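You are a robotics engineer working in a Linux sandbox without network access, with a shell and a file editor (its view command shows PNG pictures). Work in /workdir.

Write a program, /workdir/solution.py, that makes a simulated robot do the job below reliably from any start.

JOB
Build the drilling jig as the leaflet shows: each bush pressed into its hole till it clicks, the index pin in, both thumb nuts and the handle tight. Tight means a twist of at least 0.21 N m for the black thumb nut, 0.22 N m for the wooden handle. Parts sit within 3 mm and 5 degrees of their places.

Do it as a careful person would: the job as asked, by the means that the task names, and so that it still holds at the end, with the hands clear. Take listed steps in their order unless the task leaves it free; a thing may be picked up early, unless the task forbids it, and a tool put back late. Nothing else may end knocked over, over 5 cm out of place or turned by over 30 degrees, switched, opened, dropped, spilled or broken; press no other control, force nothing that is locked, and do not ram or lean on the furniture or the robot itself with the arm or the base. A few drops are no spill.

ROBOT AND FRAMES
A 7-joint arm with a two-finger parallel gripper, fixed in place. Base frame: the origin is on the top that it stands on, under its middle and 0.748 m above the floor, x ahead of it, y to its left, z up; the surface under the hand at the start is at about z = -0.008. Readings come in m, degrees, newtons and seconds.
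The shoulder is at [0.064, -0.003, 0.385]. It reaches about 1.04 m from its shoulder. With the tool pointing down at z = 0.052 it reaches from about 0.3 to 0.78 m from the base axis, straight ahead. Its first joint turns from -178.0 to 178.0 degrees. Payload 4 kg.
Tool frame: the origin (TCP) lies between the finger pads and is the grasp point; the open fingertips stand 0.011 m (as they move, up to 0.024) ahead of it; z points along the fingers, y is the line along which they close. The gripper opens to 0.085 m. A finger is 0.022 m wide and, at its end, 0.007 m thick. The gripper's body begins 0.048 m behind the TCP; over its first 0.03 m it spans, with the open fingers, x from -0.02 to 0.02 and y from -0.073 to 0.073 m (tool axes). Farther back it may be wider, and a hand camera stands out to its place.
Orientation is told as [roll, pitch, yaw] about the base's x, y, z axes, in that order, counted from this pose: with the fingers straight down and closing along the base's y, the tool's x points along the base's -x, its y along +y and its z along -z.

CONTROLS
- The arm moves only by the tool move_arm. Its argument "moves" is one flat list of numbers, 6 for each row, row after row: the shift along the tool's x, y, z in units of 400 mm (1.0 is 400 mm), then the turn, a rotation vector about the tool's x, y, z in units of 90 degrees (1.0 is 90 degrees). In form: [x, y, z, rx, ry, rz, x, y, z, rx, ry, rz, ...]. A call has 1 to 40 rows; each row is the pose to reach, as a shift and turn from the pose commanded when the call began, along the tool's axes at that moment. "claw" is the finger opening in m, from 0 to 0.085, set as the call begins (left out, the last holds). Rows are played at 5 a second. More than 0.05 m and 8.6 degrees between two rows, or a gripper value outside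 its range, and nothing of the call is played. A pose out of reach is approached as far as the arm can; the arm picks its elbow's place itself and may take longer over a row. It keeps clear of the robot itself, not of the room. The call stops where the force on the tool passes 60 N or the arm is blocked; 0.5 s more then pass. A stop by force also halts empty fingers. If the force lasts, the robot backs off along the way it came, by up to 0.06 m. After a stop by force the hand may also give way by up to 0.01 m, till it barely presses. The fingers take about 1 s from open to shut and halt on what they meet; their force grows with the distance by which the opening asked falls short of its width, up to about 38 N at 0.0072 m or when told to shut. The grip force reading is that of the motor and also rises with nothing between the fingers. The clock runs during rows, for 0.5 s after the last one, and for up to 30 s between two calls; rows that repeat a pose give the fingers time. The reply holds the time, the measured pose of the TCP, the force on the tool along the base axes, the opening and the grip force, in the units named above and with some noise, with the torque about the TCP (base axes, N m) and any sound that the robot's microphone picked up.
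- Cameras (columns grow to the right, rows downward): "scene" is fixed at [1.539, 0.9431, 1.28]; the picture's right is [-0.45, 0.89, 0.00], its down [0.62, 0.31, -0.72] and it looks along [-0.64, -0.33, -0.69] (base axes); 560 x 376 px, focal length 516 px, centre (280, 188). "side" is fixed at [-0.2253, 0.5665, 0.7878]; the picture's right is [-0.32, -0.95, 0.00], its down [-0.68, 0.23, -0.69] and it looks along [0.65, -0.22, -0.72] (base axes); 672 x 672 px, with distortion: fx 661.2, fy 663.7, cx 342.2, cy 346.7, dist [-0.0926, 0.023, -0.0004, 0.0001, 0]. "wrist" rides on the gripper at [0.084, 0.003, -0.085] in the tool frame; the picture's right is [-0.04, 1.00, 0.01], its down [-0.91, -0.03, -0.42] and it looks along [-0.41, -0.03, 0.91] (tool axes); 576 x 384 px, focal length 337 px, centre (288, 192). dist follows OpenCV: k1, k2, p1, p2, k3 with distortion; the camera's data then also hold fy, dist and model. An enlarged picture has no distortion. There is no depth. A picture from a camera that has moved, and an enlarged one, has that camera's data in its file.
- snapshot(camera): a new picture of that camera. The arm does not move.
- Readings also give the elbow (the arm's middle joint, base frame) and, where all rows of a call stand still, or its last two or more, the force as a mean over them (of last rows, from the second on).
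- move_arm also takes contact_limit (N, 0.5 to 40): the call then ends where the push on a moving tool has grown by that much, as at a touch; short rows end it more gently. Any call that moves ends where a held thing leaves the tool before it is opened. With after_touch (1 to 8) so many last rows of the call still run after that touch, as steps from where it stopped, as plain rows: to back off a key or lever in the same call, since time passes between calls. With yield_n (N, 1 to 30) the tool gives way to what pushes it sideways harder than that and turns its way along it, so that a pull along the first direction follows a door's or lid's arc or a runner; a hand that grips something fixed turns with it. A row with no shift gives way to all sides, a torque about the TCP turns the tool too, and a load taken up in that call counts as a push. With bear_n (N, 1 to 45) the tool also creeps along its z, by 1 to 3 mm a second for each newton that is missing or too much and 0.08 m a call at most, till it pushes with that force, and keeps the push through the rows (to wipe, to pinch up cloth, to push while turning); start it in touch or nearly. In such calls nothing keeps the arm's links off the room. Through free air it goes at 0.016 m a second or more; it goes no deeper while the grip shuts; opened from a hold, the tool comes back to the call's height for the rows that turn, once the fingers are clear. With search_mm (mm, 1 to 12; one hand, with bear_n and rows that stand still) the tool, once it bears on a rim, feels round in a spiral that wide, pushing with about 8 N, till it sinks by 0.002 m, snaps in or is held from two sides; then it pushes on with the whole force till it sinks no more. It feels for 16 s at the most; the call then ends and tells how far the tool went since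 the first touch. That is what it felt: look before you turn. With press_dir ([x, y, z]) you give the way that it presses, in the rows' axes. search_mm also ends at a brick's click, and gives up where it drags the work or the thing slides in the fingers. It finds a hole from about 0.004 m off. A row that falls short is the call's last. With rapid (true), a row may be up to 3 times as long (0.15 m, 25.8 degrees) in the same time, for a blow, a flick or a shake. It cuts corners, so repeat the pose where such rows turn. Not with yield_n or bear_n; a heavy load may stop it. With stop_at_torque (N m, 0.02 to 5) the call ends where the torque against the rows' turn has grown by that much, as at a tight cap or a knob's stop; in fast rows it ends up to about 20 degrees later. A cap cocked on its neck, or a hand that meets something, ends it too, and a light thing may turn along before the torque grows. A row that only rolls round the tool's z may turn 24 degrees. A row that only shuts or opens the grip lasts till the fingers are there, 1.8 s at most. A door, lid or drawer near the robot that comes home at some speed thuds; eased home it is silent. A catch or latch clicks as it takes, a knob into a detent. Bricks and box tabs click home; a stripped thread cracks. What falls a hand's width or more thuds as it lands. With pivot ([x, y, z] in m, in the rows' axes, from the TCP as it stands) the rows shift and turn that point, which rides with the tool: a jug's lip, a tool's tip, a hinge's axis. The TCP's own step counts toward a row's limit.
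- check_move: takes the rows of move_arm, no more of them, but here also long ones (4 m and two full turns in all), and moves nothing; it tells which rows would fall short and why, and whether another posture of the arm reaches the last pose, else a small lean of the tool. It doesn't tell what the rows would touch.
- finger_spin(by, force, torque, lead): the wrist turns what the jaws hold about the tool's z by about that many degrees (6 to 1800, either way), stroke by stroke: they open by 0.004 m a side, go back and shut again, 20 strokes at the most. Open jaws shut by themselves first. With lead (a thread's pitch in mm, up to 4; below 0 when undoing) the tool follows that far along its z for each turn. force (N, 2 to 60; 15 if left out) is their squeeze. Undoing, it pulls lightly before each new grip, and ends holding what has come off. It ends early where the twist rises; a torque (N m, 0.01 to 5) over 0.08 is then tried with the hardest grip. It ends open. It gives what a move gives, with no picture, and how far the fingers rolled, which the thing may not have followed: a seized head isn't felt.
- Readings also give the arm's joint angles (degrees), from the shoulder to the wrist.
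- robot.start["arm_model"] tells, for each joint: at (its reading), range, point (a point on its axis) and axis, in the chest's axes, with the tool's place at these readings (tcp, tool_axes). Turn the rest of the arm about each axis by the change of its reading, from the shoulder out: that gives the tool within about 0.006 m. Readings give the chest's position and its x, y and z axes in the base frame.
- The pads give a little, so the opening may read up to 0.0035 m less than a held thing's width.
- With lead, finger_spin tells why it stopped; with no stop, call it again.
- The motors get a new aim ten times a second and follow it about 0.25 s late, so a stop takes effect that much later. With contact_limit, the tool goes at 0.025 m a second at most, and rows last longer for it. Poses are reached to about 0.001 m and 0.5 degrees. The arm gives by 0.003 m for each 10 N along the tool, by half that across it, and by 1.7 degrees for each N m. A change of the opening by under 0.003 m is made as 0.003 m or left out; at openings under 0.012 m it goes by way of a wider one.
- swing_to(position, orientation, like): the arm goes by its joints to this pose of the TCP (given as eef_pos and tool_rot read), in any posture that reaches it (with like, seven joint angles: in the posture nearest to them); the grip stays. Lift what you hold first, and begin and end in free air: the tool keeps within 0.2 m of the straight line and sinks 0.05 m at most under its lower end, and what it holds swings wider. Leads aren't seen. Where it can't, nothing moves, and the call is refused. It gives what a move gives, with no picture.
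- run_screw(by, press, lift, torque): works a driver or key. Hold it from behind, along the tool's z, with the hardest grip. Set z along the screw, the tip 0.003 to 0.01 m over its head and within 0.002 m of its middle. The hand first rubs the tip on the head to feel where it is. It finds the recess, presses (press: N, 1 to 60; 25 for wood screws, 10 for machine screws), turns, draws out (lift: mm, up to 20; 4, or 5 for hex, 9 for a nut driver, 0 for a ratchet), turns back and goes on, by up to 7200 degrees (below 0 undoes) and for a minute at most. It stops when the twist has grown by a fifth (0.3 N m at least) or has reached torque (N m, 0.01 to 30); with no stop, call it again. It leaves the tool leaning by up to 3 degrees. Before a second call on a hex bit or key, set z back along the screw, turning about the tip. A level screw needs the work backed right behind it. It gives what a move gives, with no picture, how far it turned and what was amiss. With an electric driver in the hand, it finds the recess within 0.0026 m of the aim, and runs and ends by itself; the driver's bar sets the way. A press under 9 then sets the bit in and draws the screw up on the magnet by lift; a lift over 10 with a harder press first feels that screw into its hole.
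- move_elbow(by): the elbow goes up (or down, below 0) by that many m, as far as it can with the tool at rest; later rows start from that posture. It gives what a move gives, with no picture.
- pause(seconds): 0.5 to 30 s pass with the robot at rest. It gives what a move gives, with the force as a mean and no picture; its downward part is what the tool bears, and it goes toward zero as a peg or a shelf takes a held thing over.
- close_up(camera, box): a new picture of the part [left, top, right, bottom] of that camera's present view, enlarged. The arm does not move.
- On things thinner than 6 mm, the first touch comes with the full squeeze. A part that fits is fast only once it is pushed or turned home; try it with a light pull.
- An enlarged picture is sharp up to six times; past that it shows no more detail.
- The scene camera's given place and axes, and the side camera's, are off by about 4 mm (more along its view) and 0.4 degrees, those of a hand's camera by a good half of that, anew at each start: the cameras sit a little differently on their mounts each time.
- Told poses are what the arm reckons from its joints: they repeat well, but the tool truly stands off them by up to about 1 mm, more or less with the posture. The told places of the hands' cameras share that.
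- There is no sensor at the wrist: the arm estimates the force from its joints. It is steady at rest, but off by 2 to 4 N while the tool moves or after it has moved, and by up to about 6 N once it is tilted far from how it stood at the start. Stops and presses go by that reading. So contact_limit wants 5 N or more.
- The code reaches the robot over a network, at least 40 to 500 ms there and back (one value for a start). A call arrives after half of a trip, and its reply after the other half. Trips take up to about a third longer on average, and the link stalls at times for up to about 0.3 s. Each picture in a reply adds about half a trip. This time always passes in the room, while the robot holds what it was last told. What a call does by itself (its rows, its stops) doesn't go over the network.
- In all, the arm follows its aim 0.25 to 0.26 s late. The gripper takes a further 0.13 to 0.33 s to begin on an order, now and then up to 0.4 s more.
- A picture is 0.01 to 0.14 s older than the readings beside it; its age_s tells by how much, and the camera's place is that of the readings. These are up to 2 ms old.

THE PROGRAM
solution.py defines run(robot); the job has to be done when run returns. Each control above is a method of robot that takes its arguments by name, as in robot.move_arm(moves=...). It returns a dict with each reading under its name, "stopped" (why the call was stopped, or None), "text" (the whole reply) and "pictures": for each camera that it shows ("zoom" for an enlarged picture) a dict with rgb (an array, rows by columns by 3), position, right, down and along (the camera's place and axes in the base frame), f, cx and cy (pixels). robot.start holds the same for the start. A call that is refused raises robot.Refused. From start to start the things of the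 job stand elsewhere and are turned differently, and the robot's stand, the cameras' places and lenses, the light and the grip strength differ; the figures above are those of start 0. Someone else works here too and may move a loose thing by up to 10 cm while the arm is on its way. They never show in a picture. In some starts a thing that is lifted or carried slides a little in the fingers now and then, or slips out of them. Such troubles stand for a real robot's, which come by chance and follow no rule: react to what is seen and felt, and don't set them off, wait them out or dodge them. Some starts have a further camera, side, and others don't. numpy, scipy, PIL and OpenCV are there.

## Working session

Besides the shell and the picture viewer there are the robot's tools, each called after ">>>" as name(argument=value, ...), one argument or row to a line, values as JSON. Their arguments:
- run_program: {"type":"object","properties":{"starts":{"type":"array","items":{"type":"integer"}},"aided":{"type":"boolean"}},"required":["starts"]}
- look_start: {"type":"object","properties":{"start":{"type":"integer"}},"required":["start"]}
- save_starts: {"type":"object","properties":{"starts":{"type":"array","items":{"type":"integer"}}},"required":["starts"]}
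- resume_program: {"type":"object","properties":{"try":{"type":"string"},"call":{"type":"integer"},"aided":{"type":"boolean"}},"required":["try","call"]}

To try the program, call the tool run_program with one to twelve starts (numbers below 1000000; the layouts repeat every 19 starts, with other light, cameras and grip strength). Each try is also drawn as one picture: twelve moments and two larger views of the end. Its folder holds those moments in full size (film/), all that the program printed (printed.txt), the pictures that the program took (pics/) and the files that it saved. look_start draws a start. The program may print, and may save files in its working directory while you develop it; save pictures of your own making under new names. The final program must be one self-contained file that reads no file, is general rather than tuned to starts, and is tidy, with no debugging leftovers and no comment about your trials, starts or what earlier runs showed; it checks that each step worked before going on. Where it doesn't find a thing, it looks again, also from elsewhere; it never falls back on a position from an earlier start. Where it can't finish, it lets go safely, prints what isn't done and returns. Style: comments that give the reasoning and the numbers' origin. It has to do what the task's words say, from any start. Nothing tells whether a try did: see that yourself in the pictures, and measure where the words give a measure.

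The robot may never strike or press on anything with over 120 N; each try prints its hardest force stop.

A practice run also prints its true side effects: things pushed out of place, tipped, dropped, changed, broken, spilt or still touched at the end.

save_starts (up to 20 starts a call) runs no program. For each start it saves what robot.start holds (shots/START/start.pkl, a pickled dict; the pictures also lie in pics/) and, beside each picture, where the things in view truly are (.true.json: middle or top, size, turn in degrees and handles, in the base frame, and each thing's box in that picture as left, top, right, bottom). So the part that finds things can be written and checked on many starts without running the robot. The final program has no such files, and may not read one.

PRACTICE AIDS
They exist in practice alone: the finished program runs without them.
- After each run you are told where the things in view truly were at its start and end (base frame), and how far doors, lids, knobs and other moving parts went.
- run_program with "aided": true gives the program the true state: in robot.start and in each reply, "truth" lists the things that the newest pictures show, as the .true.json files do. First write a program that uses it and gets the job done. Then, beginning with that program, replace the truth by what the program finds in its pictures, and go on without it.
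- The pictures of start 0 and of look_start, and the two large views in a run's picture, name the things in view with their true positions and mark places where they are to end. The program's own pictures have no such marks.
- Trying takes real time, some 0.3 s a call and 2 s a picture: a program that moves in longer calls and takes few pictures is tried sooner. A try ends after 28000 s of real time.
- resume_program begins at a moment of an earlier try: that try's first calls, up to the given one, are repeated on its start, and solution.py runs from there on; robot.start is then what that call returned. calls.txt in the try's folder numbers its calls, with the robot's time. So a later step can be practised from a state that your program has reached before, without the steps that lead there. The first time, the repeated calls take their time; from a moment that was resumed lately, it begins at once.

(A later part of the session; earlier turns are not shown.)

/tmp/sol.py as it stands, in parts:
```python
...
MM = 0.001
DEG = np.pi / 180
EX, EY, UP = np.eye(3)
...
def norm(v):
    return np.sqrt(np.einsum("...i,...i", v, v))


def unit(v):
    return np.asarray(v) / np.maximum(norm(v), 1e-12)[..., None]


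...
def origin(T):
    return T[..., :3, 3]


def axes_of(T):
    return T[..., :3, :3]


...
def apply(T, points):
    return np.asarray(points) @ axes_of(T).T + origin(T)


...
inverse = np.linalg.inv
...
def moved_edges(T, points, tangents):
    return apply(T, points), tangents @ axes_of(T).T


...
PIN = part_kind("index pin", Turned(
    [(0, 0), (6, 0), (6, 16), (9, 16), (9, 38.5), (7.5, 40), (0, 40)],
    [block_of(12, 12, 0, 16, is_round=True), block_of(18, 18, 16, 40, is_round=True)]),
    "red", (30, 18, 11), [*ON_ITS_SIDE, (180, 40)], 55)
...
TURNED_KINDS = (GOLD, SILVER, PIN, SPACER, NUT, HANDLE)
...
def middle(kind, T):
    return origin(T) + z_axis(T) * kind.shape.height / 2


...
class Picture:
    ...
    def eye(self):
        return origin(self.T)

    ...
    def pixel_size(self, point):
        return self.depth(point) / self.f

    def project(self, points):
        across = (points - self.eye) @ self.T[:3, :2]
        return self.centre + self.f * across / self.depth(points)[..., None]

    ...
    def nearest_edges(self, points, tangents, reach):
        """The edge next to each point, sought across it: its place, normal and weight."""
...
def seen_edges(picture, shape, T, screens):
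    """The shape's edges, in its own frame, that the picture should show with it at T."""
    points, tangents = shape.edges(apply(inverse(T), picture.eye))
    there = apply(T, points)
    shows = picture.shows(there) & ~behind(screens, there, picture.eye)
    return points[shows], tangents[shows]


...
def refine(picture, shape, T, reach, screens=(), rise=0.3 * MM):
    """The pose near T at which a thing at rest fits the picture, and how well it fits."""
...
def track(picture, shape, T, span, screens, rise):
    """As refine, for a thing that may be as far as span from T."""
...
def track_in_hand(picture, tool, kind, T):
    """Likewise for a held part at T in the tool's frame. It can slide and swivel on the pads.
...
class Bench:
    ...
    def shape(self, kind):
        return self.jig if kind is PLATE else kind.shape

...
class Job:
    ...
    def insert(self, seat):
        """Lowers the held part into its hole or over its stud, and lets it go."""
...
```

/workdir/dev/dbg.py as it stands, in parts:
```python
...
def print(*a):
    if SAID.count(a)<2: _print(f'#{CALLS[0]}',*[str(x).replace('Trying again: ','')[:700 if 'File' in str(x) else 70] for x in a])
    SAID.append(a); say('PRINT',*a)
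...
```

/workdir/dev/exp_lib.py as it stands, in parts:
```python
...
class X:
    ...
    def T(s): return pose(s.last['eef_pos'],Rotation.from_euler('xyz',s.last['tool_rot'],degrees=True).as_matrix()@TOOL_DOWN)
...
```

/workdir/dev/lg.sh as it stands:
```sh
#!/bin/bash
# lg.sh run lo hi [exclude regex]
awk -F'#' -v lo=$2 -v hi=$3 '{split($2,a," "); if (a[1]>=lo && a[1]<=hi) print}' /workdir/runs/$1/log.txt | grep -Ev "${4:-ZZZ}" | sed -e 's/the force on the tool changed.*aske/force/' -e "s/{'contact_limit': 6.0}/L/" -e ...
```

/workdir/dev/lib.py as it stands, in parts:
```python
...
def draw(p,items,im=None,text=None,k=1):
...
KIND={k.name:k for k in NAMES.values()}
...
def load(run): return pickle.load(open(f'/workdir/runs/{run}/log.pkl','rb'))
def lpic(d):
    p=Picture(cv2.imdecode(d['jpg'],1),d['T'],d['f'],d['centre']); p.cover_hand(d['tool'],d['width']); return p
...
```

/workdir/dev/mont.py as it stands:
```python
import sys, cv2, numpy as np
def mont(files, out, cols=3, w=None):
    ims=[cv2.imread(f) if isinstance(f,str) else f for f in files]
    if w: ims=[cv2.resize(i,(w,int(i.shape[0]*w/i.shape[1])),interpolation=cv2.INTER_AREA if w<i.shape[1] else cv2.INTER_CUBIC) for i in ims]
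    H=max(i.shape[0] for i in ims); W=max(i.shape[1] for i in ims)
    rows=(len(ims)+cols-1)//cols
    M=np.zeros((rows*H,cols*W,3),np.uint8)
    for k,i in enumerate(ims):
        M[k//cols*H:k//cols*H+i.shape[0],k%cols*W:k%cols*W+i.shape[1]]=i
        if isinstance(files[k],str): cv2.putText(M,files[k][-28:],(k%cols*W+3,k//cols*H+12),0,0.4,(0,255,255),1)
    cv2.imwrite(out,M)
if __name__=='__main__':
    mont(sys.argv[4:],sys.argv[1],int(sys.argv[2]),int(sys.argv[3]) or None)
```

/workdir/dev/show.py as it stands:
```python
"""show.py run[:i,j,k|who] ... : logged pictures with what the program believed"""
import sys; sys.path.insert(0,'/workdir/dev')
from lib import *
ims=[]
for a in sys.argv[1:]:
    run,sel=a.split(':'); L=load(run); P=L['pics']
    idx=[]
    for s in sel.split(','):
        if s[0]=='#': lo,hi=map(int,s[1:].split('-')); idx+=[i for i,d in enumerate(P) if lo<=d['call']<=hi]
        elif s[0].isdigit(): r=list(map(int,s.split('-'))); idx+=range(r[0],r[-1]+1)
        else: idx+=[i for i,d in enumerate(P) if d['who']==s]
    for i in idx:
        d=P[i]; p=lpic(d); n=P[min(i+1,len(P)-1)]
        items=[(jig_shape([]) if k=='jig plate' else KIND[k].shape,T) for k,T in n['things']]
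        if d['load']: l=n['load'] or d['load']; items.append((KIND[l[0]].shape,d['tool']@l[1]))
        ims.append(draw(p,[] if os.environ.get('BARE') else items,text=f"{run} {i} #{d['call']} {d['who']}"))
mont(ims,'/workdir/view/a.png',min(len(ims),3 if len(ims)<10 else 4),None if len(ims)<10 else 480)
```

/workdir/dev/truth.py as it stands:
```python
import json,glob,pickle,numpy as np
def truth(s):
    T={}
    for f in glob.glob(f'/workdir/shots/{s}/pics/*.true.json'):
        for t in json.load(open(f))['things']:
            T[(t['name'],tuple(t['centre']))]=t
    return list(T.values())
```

View /workdir/view/a.png

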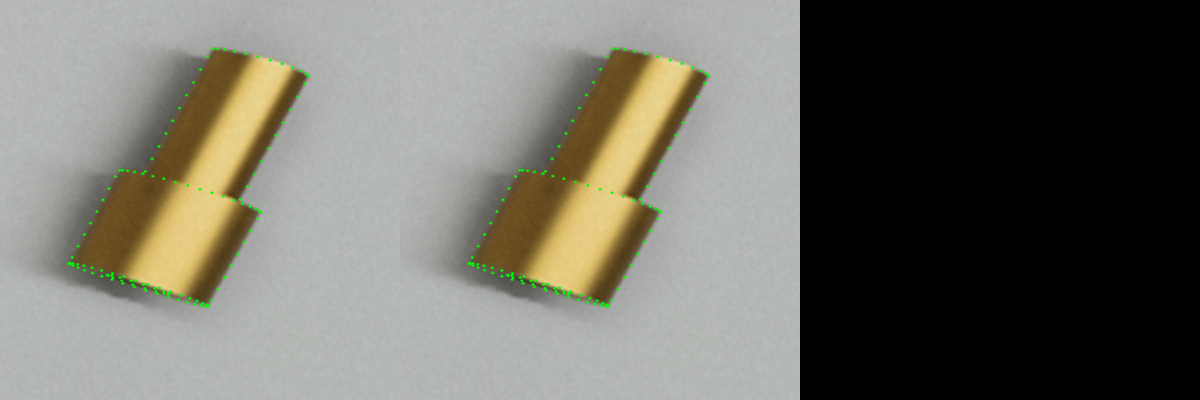

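```bash
cd /workdir && grep -n "find_flat\|track " runs/013_start14/log.txt | cut -c1-200 | head -30
```

```text
3:    6.5 #6     find_flat(pic1, leaflet, Flat, 0, arr(70, 2, 2), -) = ([492.2  22.1  -1.7] t0.0 y-175.9, 0.9254, 0.926) [0.4s]
4:    6.5 #6     find_flat(pic1, jig plate, Assembly, 0, arr(70, 2, 2), -) = ([479.3 218.5  -3.9] t0.0 y176.5, 0.8055, 0.8958) [0.5s]
5:    6.5 #6     find_flat(pic1, fence, Flat, 0, arr(70, 2, 2), -) = ([452.8  82.6  -3.8] t0.0 y13.0, 0.9065, 1) [0.3s]
6:    6.5 #6     find_flat(pic1, drilled block, Flat, 0, arr(70, 2, 2), -) = ([771.9 282.2  -0.7] t0.0 y22.2, 0.9434, 0.43) [0.2s]
8:   11.7 #8     track pic2 Flat d [ 0.81  0.24 -0.24] -0.06 share 0.87
9:   11.7 #8     find_flat(pic2, jig plate, Assembly, 0, arr(70, 2, 2), -) = ([478.8 217.5  -1.3] t0.0 y176.4, 0.8423, 0.8492) [0.7s]
10:   11.7 #8     track pic2 Flat d [-0.03 -0.88  2.22] 0.01 share 0.78
11:   11.7 #8     find_flat(pic2, drilled block, Flat, 0, arr(70, 2, 2), -) = ([399.2 -27.2  43.8] t90.0 y94.0, 0.7968, 0.5362) [0.2s]
15:   17.1 #10     track pic3 Asse d [-0.9   1.29 -1.65] 0.11 share 0.86
16:   17.1 #11     track pic4 Asse d [ 0.1   0.03 -0.03] 0.02 share 0.90
17:   17.1 #11     find_flat(pic4, drilled block, Flat, 0, arr(70, 2, 2), -) = ([772.2 284.9  -3.6] t0.0 y22.0, 0.9995, 0.4348) [0.3s]
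22:   47.0 #23    track pic5 Flat d [-1.93 -1.54  1.92] 0.03 share 1.00
25:   51.7 #26    track pic7 Flat d [-0.85  0.76 -0.28] -0.06 share 1.00
26:   51.7 #26    find_flat(pic7, drilled block, Flat, -0.002469, arr(70, 2, 2), -) = ([406.4 108.   79.9] t90.0 y-77.0, 0.9572, 0.6849) [0.4s]
33:   68.7 #35    track pic13 Asse d [ 0.59 -1.37 -0.09] 0.1 share 0.87
34:   68.7 #35    track pic13 Flat d [ 0.12  0.43 -0.14] -0.04 share 0.80
48:   88.0 #49    track pic26 Asse d [-0.62  0.72  0.49] -0.16 share 0.85
53:  102.8 #56    track pic30 Flat d [-6.25  3.75  0.  ] 2.7 share 0.00
54:  102.8 #56    track pic30 Flat d [-2.19  1.87 -0.43] -0.05 share 0.98
72:  131.1 #75    find_flat(pic47, leaflet, Flat, -0.002469, arr(70, 2, 2), -) = ([-207.1   96.5   -5.8] t0.0 y94.2, 0.7079, 0.432) [0.4s]
83:  151.8 #89    find_flat(pic57, leaflet, Flat, -0.002469, arr(70, 2, 2), -) = ([ 496.8 -170.6   -2.4] t0.0 y3.9, 0.8385, 0.1154) [0.3s]
```

```bash
cd /workdir && python3 dev/show.py 013_start14:1,2,7,13,30,57
```

```text
(no output)
```

View /workdir/view/a.png

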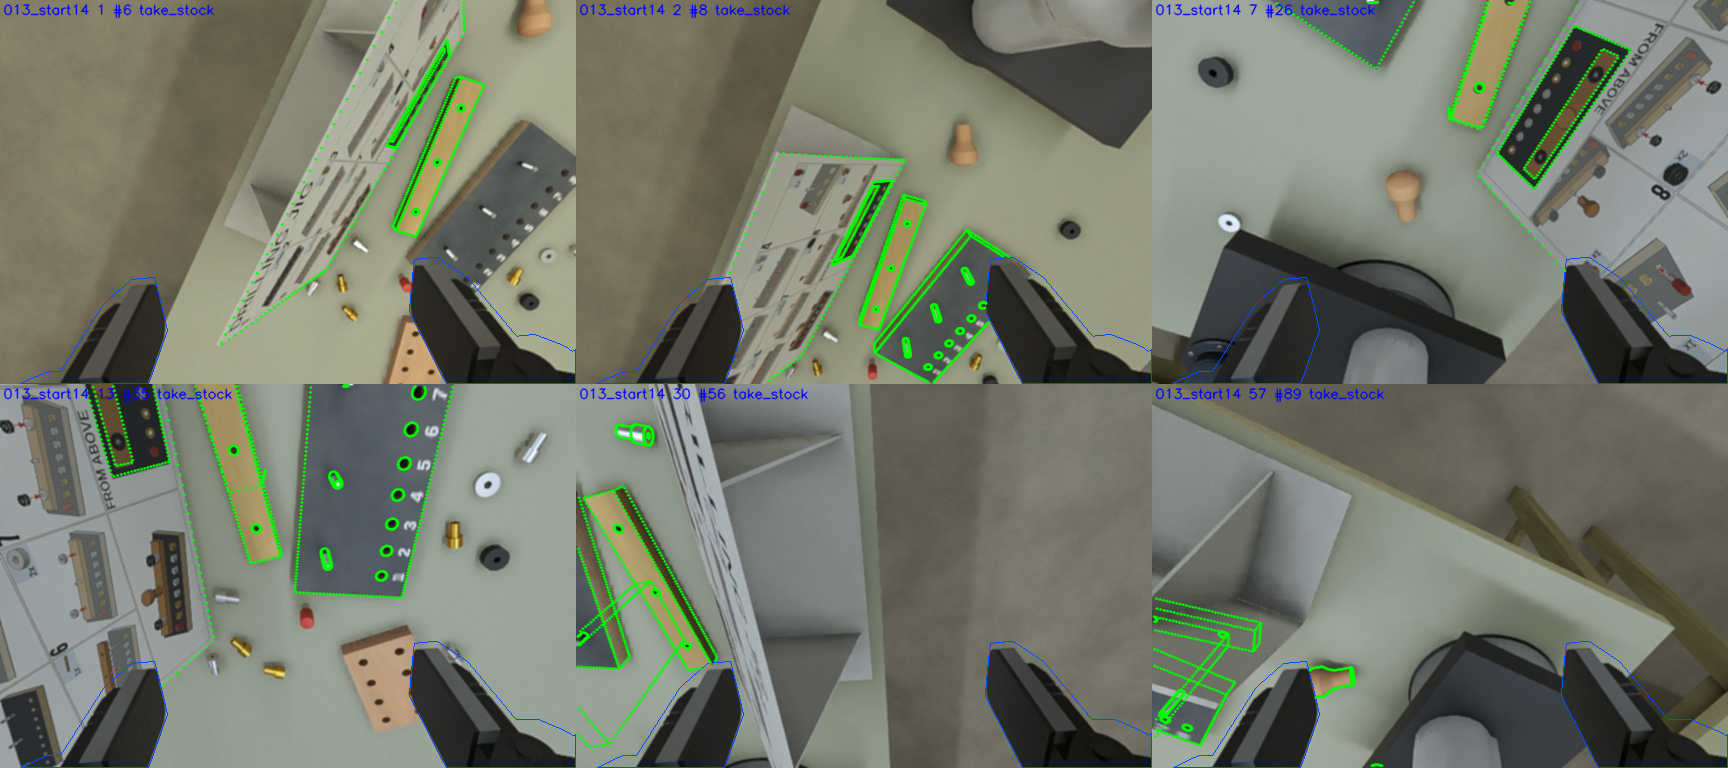

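```bash
cd /workdir && grep -n "insert(the index" runs/013_start1/log.txt; n=$(grep "insert(the index" runs/013_start1/log.txt | head -1 | sed 's/.*#\([0-9]*\).*/\1/'); dev/lg.sh 013_start1 $((n-12)) $((n+30)); grep -h LETGO runs/013_*/log.txt | sed 's/  */ /g' | cut -c1-130 | grep -v "gold\|silver" 
```

```text
332:  861.3 #484   insert(the index pin in hole 1)
 842.1 #473 identify(pic99, [ 483.7 -107.3 -5.5], all, -) = (index pin, [ 483.6 -107.2 -5.6] t0.0 y-2.5, 0.8456) [1.2s]
 842.1 #474 track pic100 Flat d [-0.1 -0.26 0.1 ] -0.13 share 0.99
 842.1 #474 = <index pin [ 483.6 -107.2 -5.6] t0.0 y-2.5> [1.6s]
 842.1 #474 plan(<index pin [ 483.6 -107.2 -5.6] t0.0 y-2.5>, the index pin in hole 1) = grasp 2.4 lean 5 o42 w18 hold [ 2.6 0. 44. ] t175.0 y-180.0 [0.6s]
 849.7 #477 track pic101 Turn d [-0. 0.17 -0.07] 0.95 share 0.89
 857.8 #482 . move_arm L [ 484.4 -107.5 38.6] F [-2.4, 1.5, 1.4] Tz 0.03 w 0.0425 
 861.3 #484 = True [2.3s]
 861.3 #484 insert(the index pin in hole 1)
 861.3 #485 track_in_hand pic102 ndar d [-2.38 -0.11 1.72] [ 0.01 -0.06 -0. ] share 0.82
 865.3 #488 track_in_hand pic103 ndar d [-0.34 0.04 0.55] [ 0.03 0.02 -0. ] share 0.77
 865.3 #489 track pic104 Asse d [ 0.3 -0.46 -0.29] 0.06 share 0.97
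 873.4 #494 . move_arm L [475. 40.4 63. ] F [-3.1, 0.1, 0.9] Tz 0.2 w 0.0181 stopped in row 6: force 
 875.0 #495 . move_arm L [474.7 40.4 63. ] F [-2.8, 1.1, 0.3] Tz 0.25 w 0.0181 stopped in row 4: force 
 876.2 #497 track_in_hand pic105 ndar d [-0.62 0.1 0.61] [ 0.02 0.04 -0. ] share 0.79
 876.2 #498 track pic106 Asse d [ 0.04 -0.3 0.28] -0.01 share 0.97
 884.1 #503 . move_arm L [474.4 40.8 63. ] F [-3.3, -1.5, 2.4] Tz -0.08 w 0.0181 stopped in row 6: force 
 885.6 #504 . move_arm L [474.4 40.8 63. ] F [-3.8, -1.7, 2.3] Tz -0.09 w 0.0181 stopped in row 3: force 
 887.1 #505 . move_arm L [474.4 40.8 63. ] F [-3.6, -1.7, 2.2] Tz -0.08 w 0.0181 stopped in row 3: force 
 888.4 #507 track_in_hand pic107 ndar d [-0.35 0.06 0.35] [ 0.01 0.05 -0. ] share 0.78
 888.4 #508 track pic108 Asse d [ 0.11 -0.05 -0.3 ] 0.02 share 0.98
 896.4 #513 . move_arm L [477.6 41.6 63. ] F [-1.7, -1.3, 1.4] Tz 0.09 w 0.0181 stopped in row 7: force 
 898.0 #514 . move_arm L [477.5 41.6 63. ] F [-1.7, -1.3, 1.1] Tz 0.03 w 0.0181 stopped in row 3: force 
 765.9 #499 LETGO index pin along,across,up [ 0.52 -0.33 0.35] cam slant 2 F [-1.44 -0.7 ]
 815.9 #533 LETGO fence along,across,up [-0.22 0.54 -0.03] cam slant 20 F [-0.6 -1.36]
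 872.1 #568 LETGO spacer along,across,up [-0.23 -0.7 0.43] cam slant 25 F [-0.01 -0.1 ]
 924.9 #604 LETGO spacer along,across,up [ 0.16 -0.42 3.19] cam slant 25 F [-0.77 -0.95]
 972.3 #637 LETGO thumb nut along,across,up [ 0.82 -0.12 6.49] cam slant 30 F [-0.78 -0.66]
 1229.0 #690 LETGO thumb nut along,across,up [-0.53 0.57 6.93] cam slant 30 F [1.94 0.45]
 1539.1 #766 LETGO handle along,across,up [-0.88 -0.25 8.43] cam slant 69 F [ 3.64 -1.03]
 913.5 #526 LETGO index pin along,across,up [-0.07 1.36 12.56] cam slant 32 F [ 2.53 -0.64]
 808.9 #569 LETGO index pin along,across,up [3.23 0.05 0.26] cam slant 34 F [ 0.03 -0.37]
 855.0 #603 LETGO fence along,across,up [-0.17 -0.07 0.75] cam slant 23 F [0.28 0.14]
 905.2 #637 LETGO spacer along,across,up [-0.23 -0.66 0.16] cam slant 29 F [ 0.57 -0.43]
 964.3 #674 LETGO spacer along,across,up [-0.41 0.29 0.25] cam slant 44 F [-0.14 -0.15]
 1013.1 #708 LETGO thumb nut along,across,up [ 0.26 -0.16 7.34] cam slant 33 F [1.11 0.75]
 1259.8 #755 LETGO thumb nut along,across,up [ 0.74 -0.19 7.6 ] cam slant 34 F [0.59 1.5 ]
 1523.7 #808 LETGO handle along,across,up [ 0.42 -0.35 8.13] cam slant 68 F [ 0.2 -0.09]
```

```bash
cd /workdir && dev/lg.sh 013_start1 515 527; python3 dev/show.py 013_start1:102,103,105,107,109,111
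```

```text
 899.5 #515 . move_arm L [477.6 41.6 63. ] F [-2.1, -1.3, 1.1] Tz 0.02 w 0.0181 stopped in row 3: force 
 900.7 #517 track_in_hand pic109 ndar d [-0.09 0.1 1.4 ] [ 0.02 2.76 -0. ] share 0.93
 900.7 #518 track pic110 Asse d [0.08 0.35 0.11] -0.0 share 0.98
 908.8 #523 . move_arm L [479. 40.6 63. ] F [-2.6, -0.1, 1.7] Tz 0.11 w 0.0181 stopped in row 7: force 
 910.4 #524 . move_arm L [478.9 40.6 63. ] F [-2.9, -0.2, 1.6] Tz 0.08 w 0.0181 stopped in row 4: force 
 912.0 #525 . move_arm L [479. 40.6 63. ] F [-2.9, 0.1, 1.7] Tz 0.09 w 0.0181 stopped in row 4: force 
 913.5 #526 . move_arm L [479.1 40.6 63. ] F [-2.6, 0.2, 0.7] Tz 0.1 w 0.0181 stopped in row 4: force 
 913.5 #526 LETGO index pin along,across,up [-0.07 1.36 12.56] cam slant 32 F [ 2.53 -0.64]
 915.3 #527 feel(the index pin in hole 1)
```

View /workdir/view/a.png

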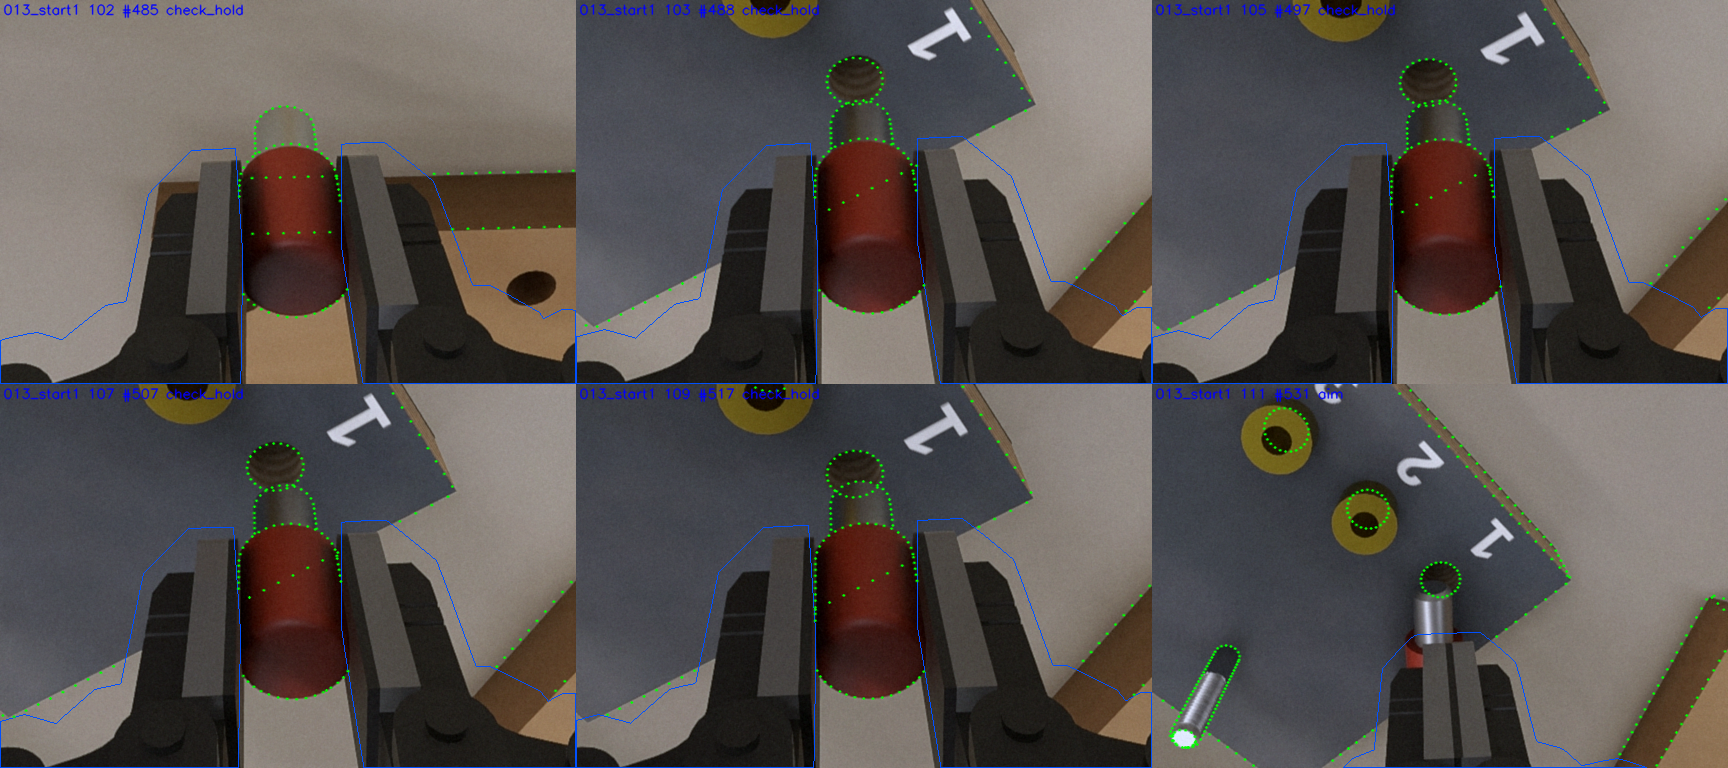

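```bash
cd /workdir && cat > dev/ev_hold.py <<'E'
"""in-hand checks of logged runs, again: change along / across the line of sight"""
import sys; sys.path.insert(0,'/workdir/dev')
from lib import *
for run in sys.argv[1:]:
    P=load(run)['pics']; line=''
    for i,d in enumerate(P):
        if d['who']=='take' and line: print(line); line=''
        if d['who']!='check_hold': continue
        p=lpic(d); k=KIND[d['load'][0]]; T=d['load'][1]
        if not line: line=f'{run} {i} {k.name[:6]} lean{np.arctan2(T[0,2],-T[2,2])/DEG:4.0f}'; T0=T
        H,sh=track_in_hand(p,d['tool'],k,T0)
        ray=unit((middle(k,T0)-apply(inverse(d['tool']),p.eye))*[1,0,1]); dv=(middle(k,H)-middle(k,T0))*1e3
        sw=Rotation.from_matrix(axes_of(H)@axes_of(T0).T).as_rotvec()[1]/DEG
        line+=f' | {dv@ray:5.1f} {dv@np.cross(EY,ray):5.1f} {dv[1]:4.1f} {sw:3.0f} {sh:.2f}'
    print(line)
E
python3 dev/ev_hold.py 013_start0 013_start1 013_start13 | sort -k3,3 -s | cut -c1-170
```

```text
013_start0 167 fence lean   5 |  -0.0  -0.4  0.0   0 0.88 |   0.2  -0.3 -0.1   0 0.93
013_start13 163 fence lean   5 |  -0.8  -0.3 -0.0   0 0.97 |  -0.5  -0.3 -0.1  -0 1.00
013_start0 102 gold b lean -45 |   0.5   0.4  0.0  -0 0.93 |   0.5   0.4  0.0  -0 0.93
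013_start0 110 gold b lean -55 |   0.2  -0.0  0.1  -0 0.85 |   0.3  -0.0 -0.0  -0 0.87
013_start0 117 gold b lean  45 |   0.2   0.0 -0.0  -0 1.00 |   0.2   0.2  0.1  -0 0.96
013_start1 34 gold b lean -45 |   0.3   0.1  0.1  -0 0.96 |   0.2   0.1  0.1  -0 0.93
013_start1 41 gold b lean -55 |   0.4  -0.2  0.0  -0 0.85 |   0.5  -0.3  0.1  -0 0.86
013_start1 49 gold b lean -50 |   0.1   0.0 -0.1  -0 0.97 |   0.3  -0.0 -0.0  -0 0.97
013_start13 78 gold b lean -45 |  -0.4  -0.4 -0.0   0 0.92 |  -0.4  -0.4 -0.0   0 0.94
013_start13 85 gold b lean -45 |   0.1  -0.1 -0.0  -0 0.93 |   0.1  -0.1 -0.0  -0 0.93
013_start13 95 gold b lean -45 |   0.2  -0.2  0.1  -0 0.92 |   0.1  -0.2  0.1  -0 0.98
013_start0 213 handle lean -44 |   0.2   0.1 -0.0   0 0.83 |  -0.9   1.3 -0.7   0 0.61
013_start13 202 handle lean -39 |  -0.3  -0.5 -0.6  -0 0.79 |  -0.4  -0.5 -0.6  -0 0.82
013_start0 159 index  lean  25 |   1.8  -0.0 -0.2  -0 0.99 |   1.7  -0.0 -0.1  -0 0.99
013_start1 102 index  lean  -5 |   2.8  -0.9 -0.1  -0 0.82 |   2.5  -0.7 -0.1  -0 0.88 |   2.5  -0.8 -0.1  -0 0.88 |   2.4  -0.7 -0.0  -0 0.83 |   2.2  -0.7  0.0  -0 0.81
013_start13 144 index  lean  -5 |   3.8  -0.9 -0.0   0 0.78 |   0.5  -1.0 -0.2   0 0.81 |   1.0  -0.9 -0.1   0 0.84 |   4.6  -0.9 -0.0   2 0.96 |   0.9  -1.0 -0.1   0 0.8
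013_start0 124 silver lean  55 |  -0.0  -0.2 -0.0  -0 0.97 |  -0.4  -0.2 -0.0  -0 0.92
013_start0 131 silver lean -55 |  -0.0  -0.0  0.0  -0 0.90 |  -0.1   0.0  0.0  -0 0.93
013_start0 138 silver lean -45 |   0.4   0.7  0.1  -0 0.90 |   0.3   0.7  0.1  -0 0.88
013_start0 152 silver lean  44 |  -0.4   0.6 -0.0  -0 0.93 |  -0.7   0.6 -0.0   0 0.91
013_start1 59 silver lean -45 |   0.1  -0.6 -0.2  -0 0.90 |   0.3  -0.6 -0.2  -0 0.94
013_start1 66 silver lean -45 |   0.7   0.2 -0.4  -0 0.85
013_start1 74 silver lean -45 |   4.5  -1.0 -0.1  -3 0.96 |   4.7  -1.1 -0.1  -3 0.92
013_start1 84 silver lean  45 |   0.4   0.1 -0.1  -0 0.94 |   0.0   0.1 -0.2  -0 0.94
013_start1 93 silver lean  45 |   0.9  -0.5  0.0   0 0.98 |   0.2  -0.4  0.0   0 0.95 |   0.3  -0.4  0.0   0 0.96
013_start13 106 silver lean -45 |   0.2   0.2 -0.2  -0 0.96 |   0.1   0.2 -0.2  -0 0.99
013_start13 113 silver lean  45 |   0.3  -0.6 -0.1  -0 0.96 |   0.1  -0.6 -0.1   0 0.96 |   0.1  -0.6 -0.1   0 0.96 |   0.1  -0.6 -0.1  -0 0.96
013_start13 125 silver lean  55 |   0.0  -0.4  0.1   0 0.96 |  -0.0  -0.3  0.1   0 0.96 |  -0.1  -0.4  0.1   0 0.94
013_start13 134 silver lean  55 |   0.7  -0.5 -0.1   0 0.95 |   0.7  -0.5 -0.1   0 0.99 |   0.6  -0.5 -0.1  -0 0.99
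013_start0 174 spacer lean  -0 |  -0.1   0.1  0.0  -0 0.97 |  -0.3   0.0  0.0  -0 0.98
013_start0 181 spacer lean  -0 |   0.4  -0.3 -0.0   0 0.99 |  -2.4  -2.6  0.0  -0 0.98 |  -2.4  -2.6  0.0  -0 0.99
013_start13 170 spacer lean   0 |  -0.0  -0.5 -0.0   0 0.98 |  -0.0  -0.5 -0.0   0 0.98
013_start13 177 spacer lean -15 |  -0.6  -0.4 -0.0  -0 0.96 |  -0.6  -0.4 -0.0  -0 0.96
013_start0 190 thumb  lean  -5 |   0.7   0.2  0.0   0 1.00 |   0.7   0.2 -0.0   0 0.94
013_start0 201 thumb  lean  -5 |   0.5  -0.1 -0.0   0 0.97 |   0.6  -0.1 -0.0   0 0.95
013_start13 184 thumb  lean  -5 |   0.5  -0.8  0.0   0 0.96 |   0.6  -0.8 -0.0   0 0.94
013_start13 193 thumb  lean  -5 |   0.8  -0.8 -0.0   0 0.94 |   0.7  -0.8 -0.0   0 1.00
```

```bash
cd /workdir && python3 - <<'E'
import sys; sys.path.insert(0,'dev')
from lib import *
ims=[]
for run,i in (('013_start0',159),('013_start1',102),('013_start13',144)):
    P=load(run)['pics']
    for j in (i-3,i-1,i):
        d=P[j]; p=lpic(d)
        T=d['tool']@d['load'][1] if d['load'] else [T for k,T in P[j+(j==i-3)]['things'] if k=='index pin'][0]
        k=p.pixel_size(origin(T))/0.000095
        im=draw(p,[(PIN.shape,T)],k=k); u=(p.project(middle(PIN,T))*k).astype(int)
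        im=np.pad(im,((300,300),(300,300),(0,0)))[u[1]+60:u[1]+540,u[0]+60:u[0]+540]; ims.append(im); print(run,j,d['who'],d['width'],k)
mont(ims,'view/a.png',3)
E
```

```text
013_start0 156 note_part 0.0853 2.8588809331001674
013_start0 158 take 0.042 2.0681674526002047
013_start0 159 check_hold 0.0181 2.1277868802419726
013_start1 99 note_part 0.0851 2.8634950327848805
013_start1 101 take 0.0425 2.0584620579832937
013_start1 102 check_hold 0.0181 2.108138144919816
013_start13 141 take_stock 0.0848 6.868912418339042
013_start13 143 take 0.0416 2.0603222001861483
013_start13 144 check_hold 0.0176 2.1119469331810654
```

View /workdir/view/a.png

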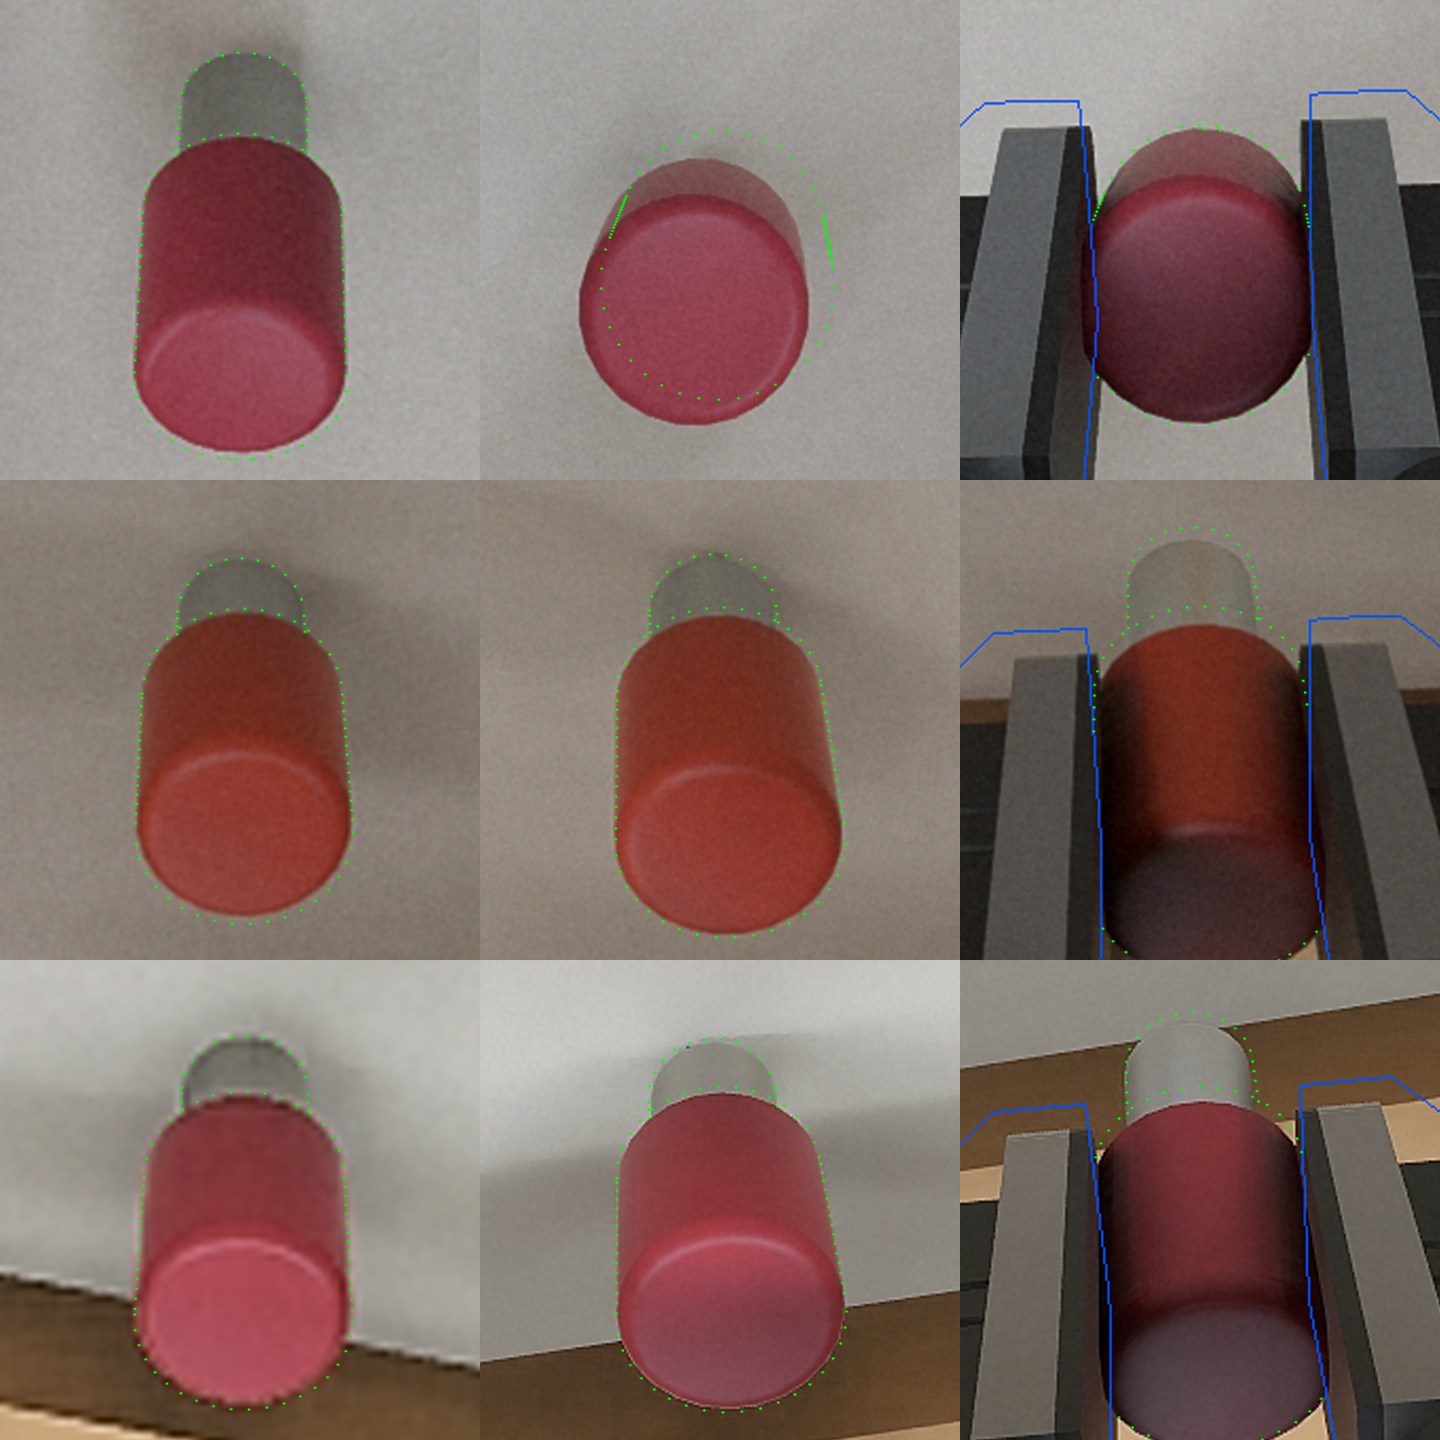

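```bash
cd /workdir && cat > dev/ev_shape.py <<'E'
import sys; sys.path.insert(0,'/workdir/dev')
from lib import *
RUNS=['013_start0','013_start1','013_start13','013_start4','013_start14','012_start0','012_start13']
def views(kind,maxd=.3):
    out=[]
    for run in RUNS:
        P=load(run)['pics']
        for i,d in enumerate(P[:-1]):
            if d['who'] in('note_part','take') and d['point'] is not None:
                for k,T in (P[i+1] if d['who']=='note_part' else d)['things']:
                    if k==kind.name and norm((middle(kind,T)-d['point'])[:2])<.012 and norm(origin(d['T'])-origin(T))<maxd:
                        p=lpic(d); T,s=track(p,kind.shape,T,6*MM,(),.1*MM)
                        if s>.7: out.append((p,T))
    return out
def residuals(kind,V):
    """mean outward miss per section vertex / side"""
    R={}
    for p,T in V:
        T,s=refine(p,kind.shape,T,1.2*MM,(),.1*MM)
        pts,tan=seen_edges(p,kind.shape,T,()); a,b=moved_edges(T,pts,tan)
        uv,n,w=p.nearest_edges(a,b,1.2*MM); u0=p.project(a)
        radial=p.project(apply(T,pts+unit(pts*[1,1,0])*MM))-u0; up=p.project(apply(T,pts+UP*MM))-u0
        for j in range(len(pts)):
            if w[j]<.5: continue
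            r,z=norm(pts[j,:2]),pts[j,2]; dd=norm(kind.shape.section-[r,z])
            key=('v',)+tuple(np.round(kind.shape.section[dd.argmin()]*1e3,1)) if dd.min()<1e-6 else ('s',0,int(np.searchsorted(kind.shape.section[:-1,1],z)))
            R.setdefault(key,[]).append((radial[j]@n[j],up[j]@n[j],(uv[j]-u0[j])@n[j]))
    for key in sorted(R):
        A=np.array(R[key]); x=np.zeros(2)
        for _ in range(10):
            w=1/(1+(A[:,:2]@x-A[:,2])**2); x=np.linalg.solve((A[:,:2].T*w)@A[:,:2]+np.eye(2)*3,(A[:,:2].T*w)@A[:,2])
        print('  ',key[0],float(key[1]),float(key[2]),len(A),'dr,dz',x.round(2))
if __name__=='__main__':
  for kind in TURNED_KINDS:
    V=views(kind); print(kind.name,len(V)); residuals(kind,V)
E
python3 dev/ev_shape.py
```

```text
gold bush 30
   s 0.0 2.0 548 dr,dz [-0.09 -0.  ]
   s 0.0 4.0 480 dr,dz [-0.11 -0.  ]
   v 4.0 0.0 96 dr,dz [-0.26 -0.01]
   v 4.0 28.0 320 dr,dz [-0.19 -0.04]
   v 6.0 0.0 443 dr,dz [-0.1  0. ]
   v 6.0 16.0 111 dr,dz [-0.03  0.04]
   v 9.0 16.0 615 dr,dz [-0.1  -0.03]
   v 9.0 28.0 920 dr,dz [-0.08  0.01]
silver bush 40
   s 0.0 2.0 589 dr,dz [-0.01  0.  ]
   s 0.0 4.0 634 dr,dz [-0.04  0.  ]
   v 2.5 0.0 80 dr,dz [-0.24  0.03]
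   v 2.5 28.0 280 dr,dz [-0.14 -0.11]
   v 6.0 0.0 588 dr,dz [-0.07  0.02]
   v 6.0 16.0 167 dr,dz [-0.02  0.03]
   v 9.0 16.0 827 dr,dz [-0.05 -0.04]
   v 9.0 28.0 1246 dr,dz [-0.02  0.01]
index pin 6
   s 0.0 2.0 34 dr,dz [-0.08  0.  ]
   s 0.0 4.0 180 dr,dz [-0.05  0.  ]
   s 0.0 5.0 2 dr,dz [-0.43 -0.43]
   v 6.0 0.0 60 dr,dz [-0.14 -0.14]
   v 7.5 40.0 1 dr,dz [-0.38 -0.39]
   v 9.0 16.0 102 dr,dz [-0.17  0.37]
   v 9.0 38.5 119 dr,dz [-0.09 -0.83]
spacer 8
   s 0.0 2.0 80 dr,dz [-0.2 -0. ]
   v 4.5 0.0 56 dr,dz [ 0.03 -0.09]
   v 4.5 8.0 144 dr,dz [-0.04 -0.02]
   v 13.0 0.0 195 dr,dz [-0.04 -0.02]
   v 13.0 8.0 432 dr,dz [ 0.01 -0.02]
thumb nut 8
   s 0.0 4.0 128 dr,dz [-0.01 -0.  ]
   v 4.2 18.0 136 dr,dz [0.07 0.01]
   v 14.8 6.0 219 dr,dz [-0.18 -0.16]
   v 14.8 18.0 488 dr,dz [-0.11 -0.06]
handle 6
   s 0.0 2.0 168 dr,dz [-0.01 -0.  ]
   s 0.0 3.0 60 dr,dz [-0.24  0.06]
   s 0.0 4.0 84 dr,dz [-0.06  0.03]
   s 0.0 5.0 108 dr,dz [-0.04  0.  ]
   s 0.0 6.0 48 dr,dz [0.25 0.19]
   s 0.0 7.0 50 dr,dz [-0.12 -0.3 ]
   v 4.2 0.0 51 dr,dz [-0.05 -0.01]
   v 9.0 62.0 59 dr,dz [-0.62  0.  ]
   v 12.0 0.0 221 dr,dz [-0.09  0.01]
   v 12.0 22.0 5 dr,dz [-0.01  0.  ]
   v 14.0 30.0 11 dr,dz [ 0.01 -0.04]
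   v 16.0 58.5 61 dr,dz [ 0.64 -0.62]
   v 20.0 40.0 26 dr,dz [-0.21  0.01]
   v 20.0 54.0 39 dr,dz [-0.27  0.24]
```

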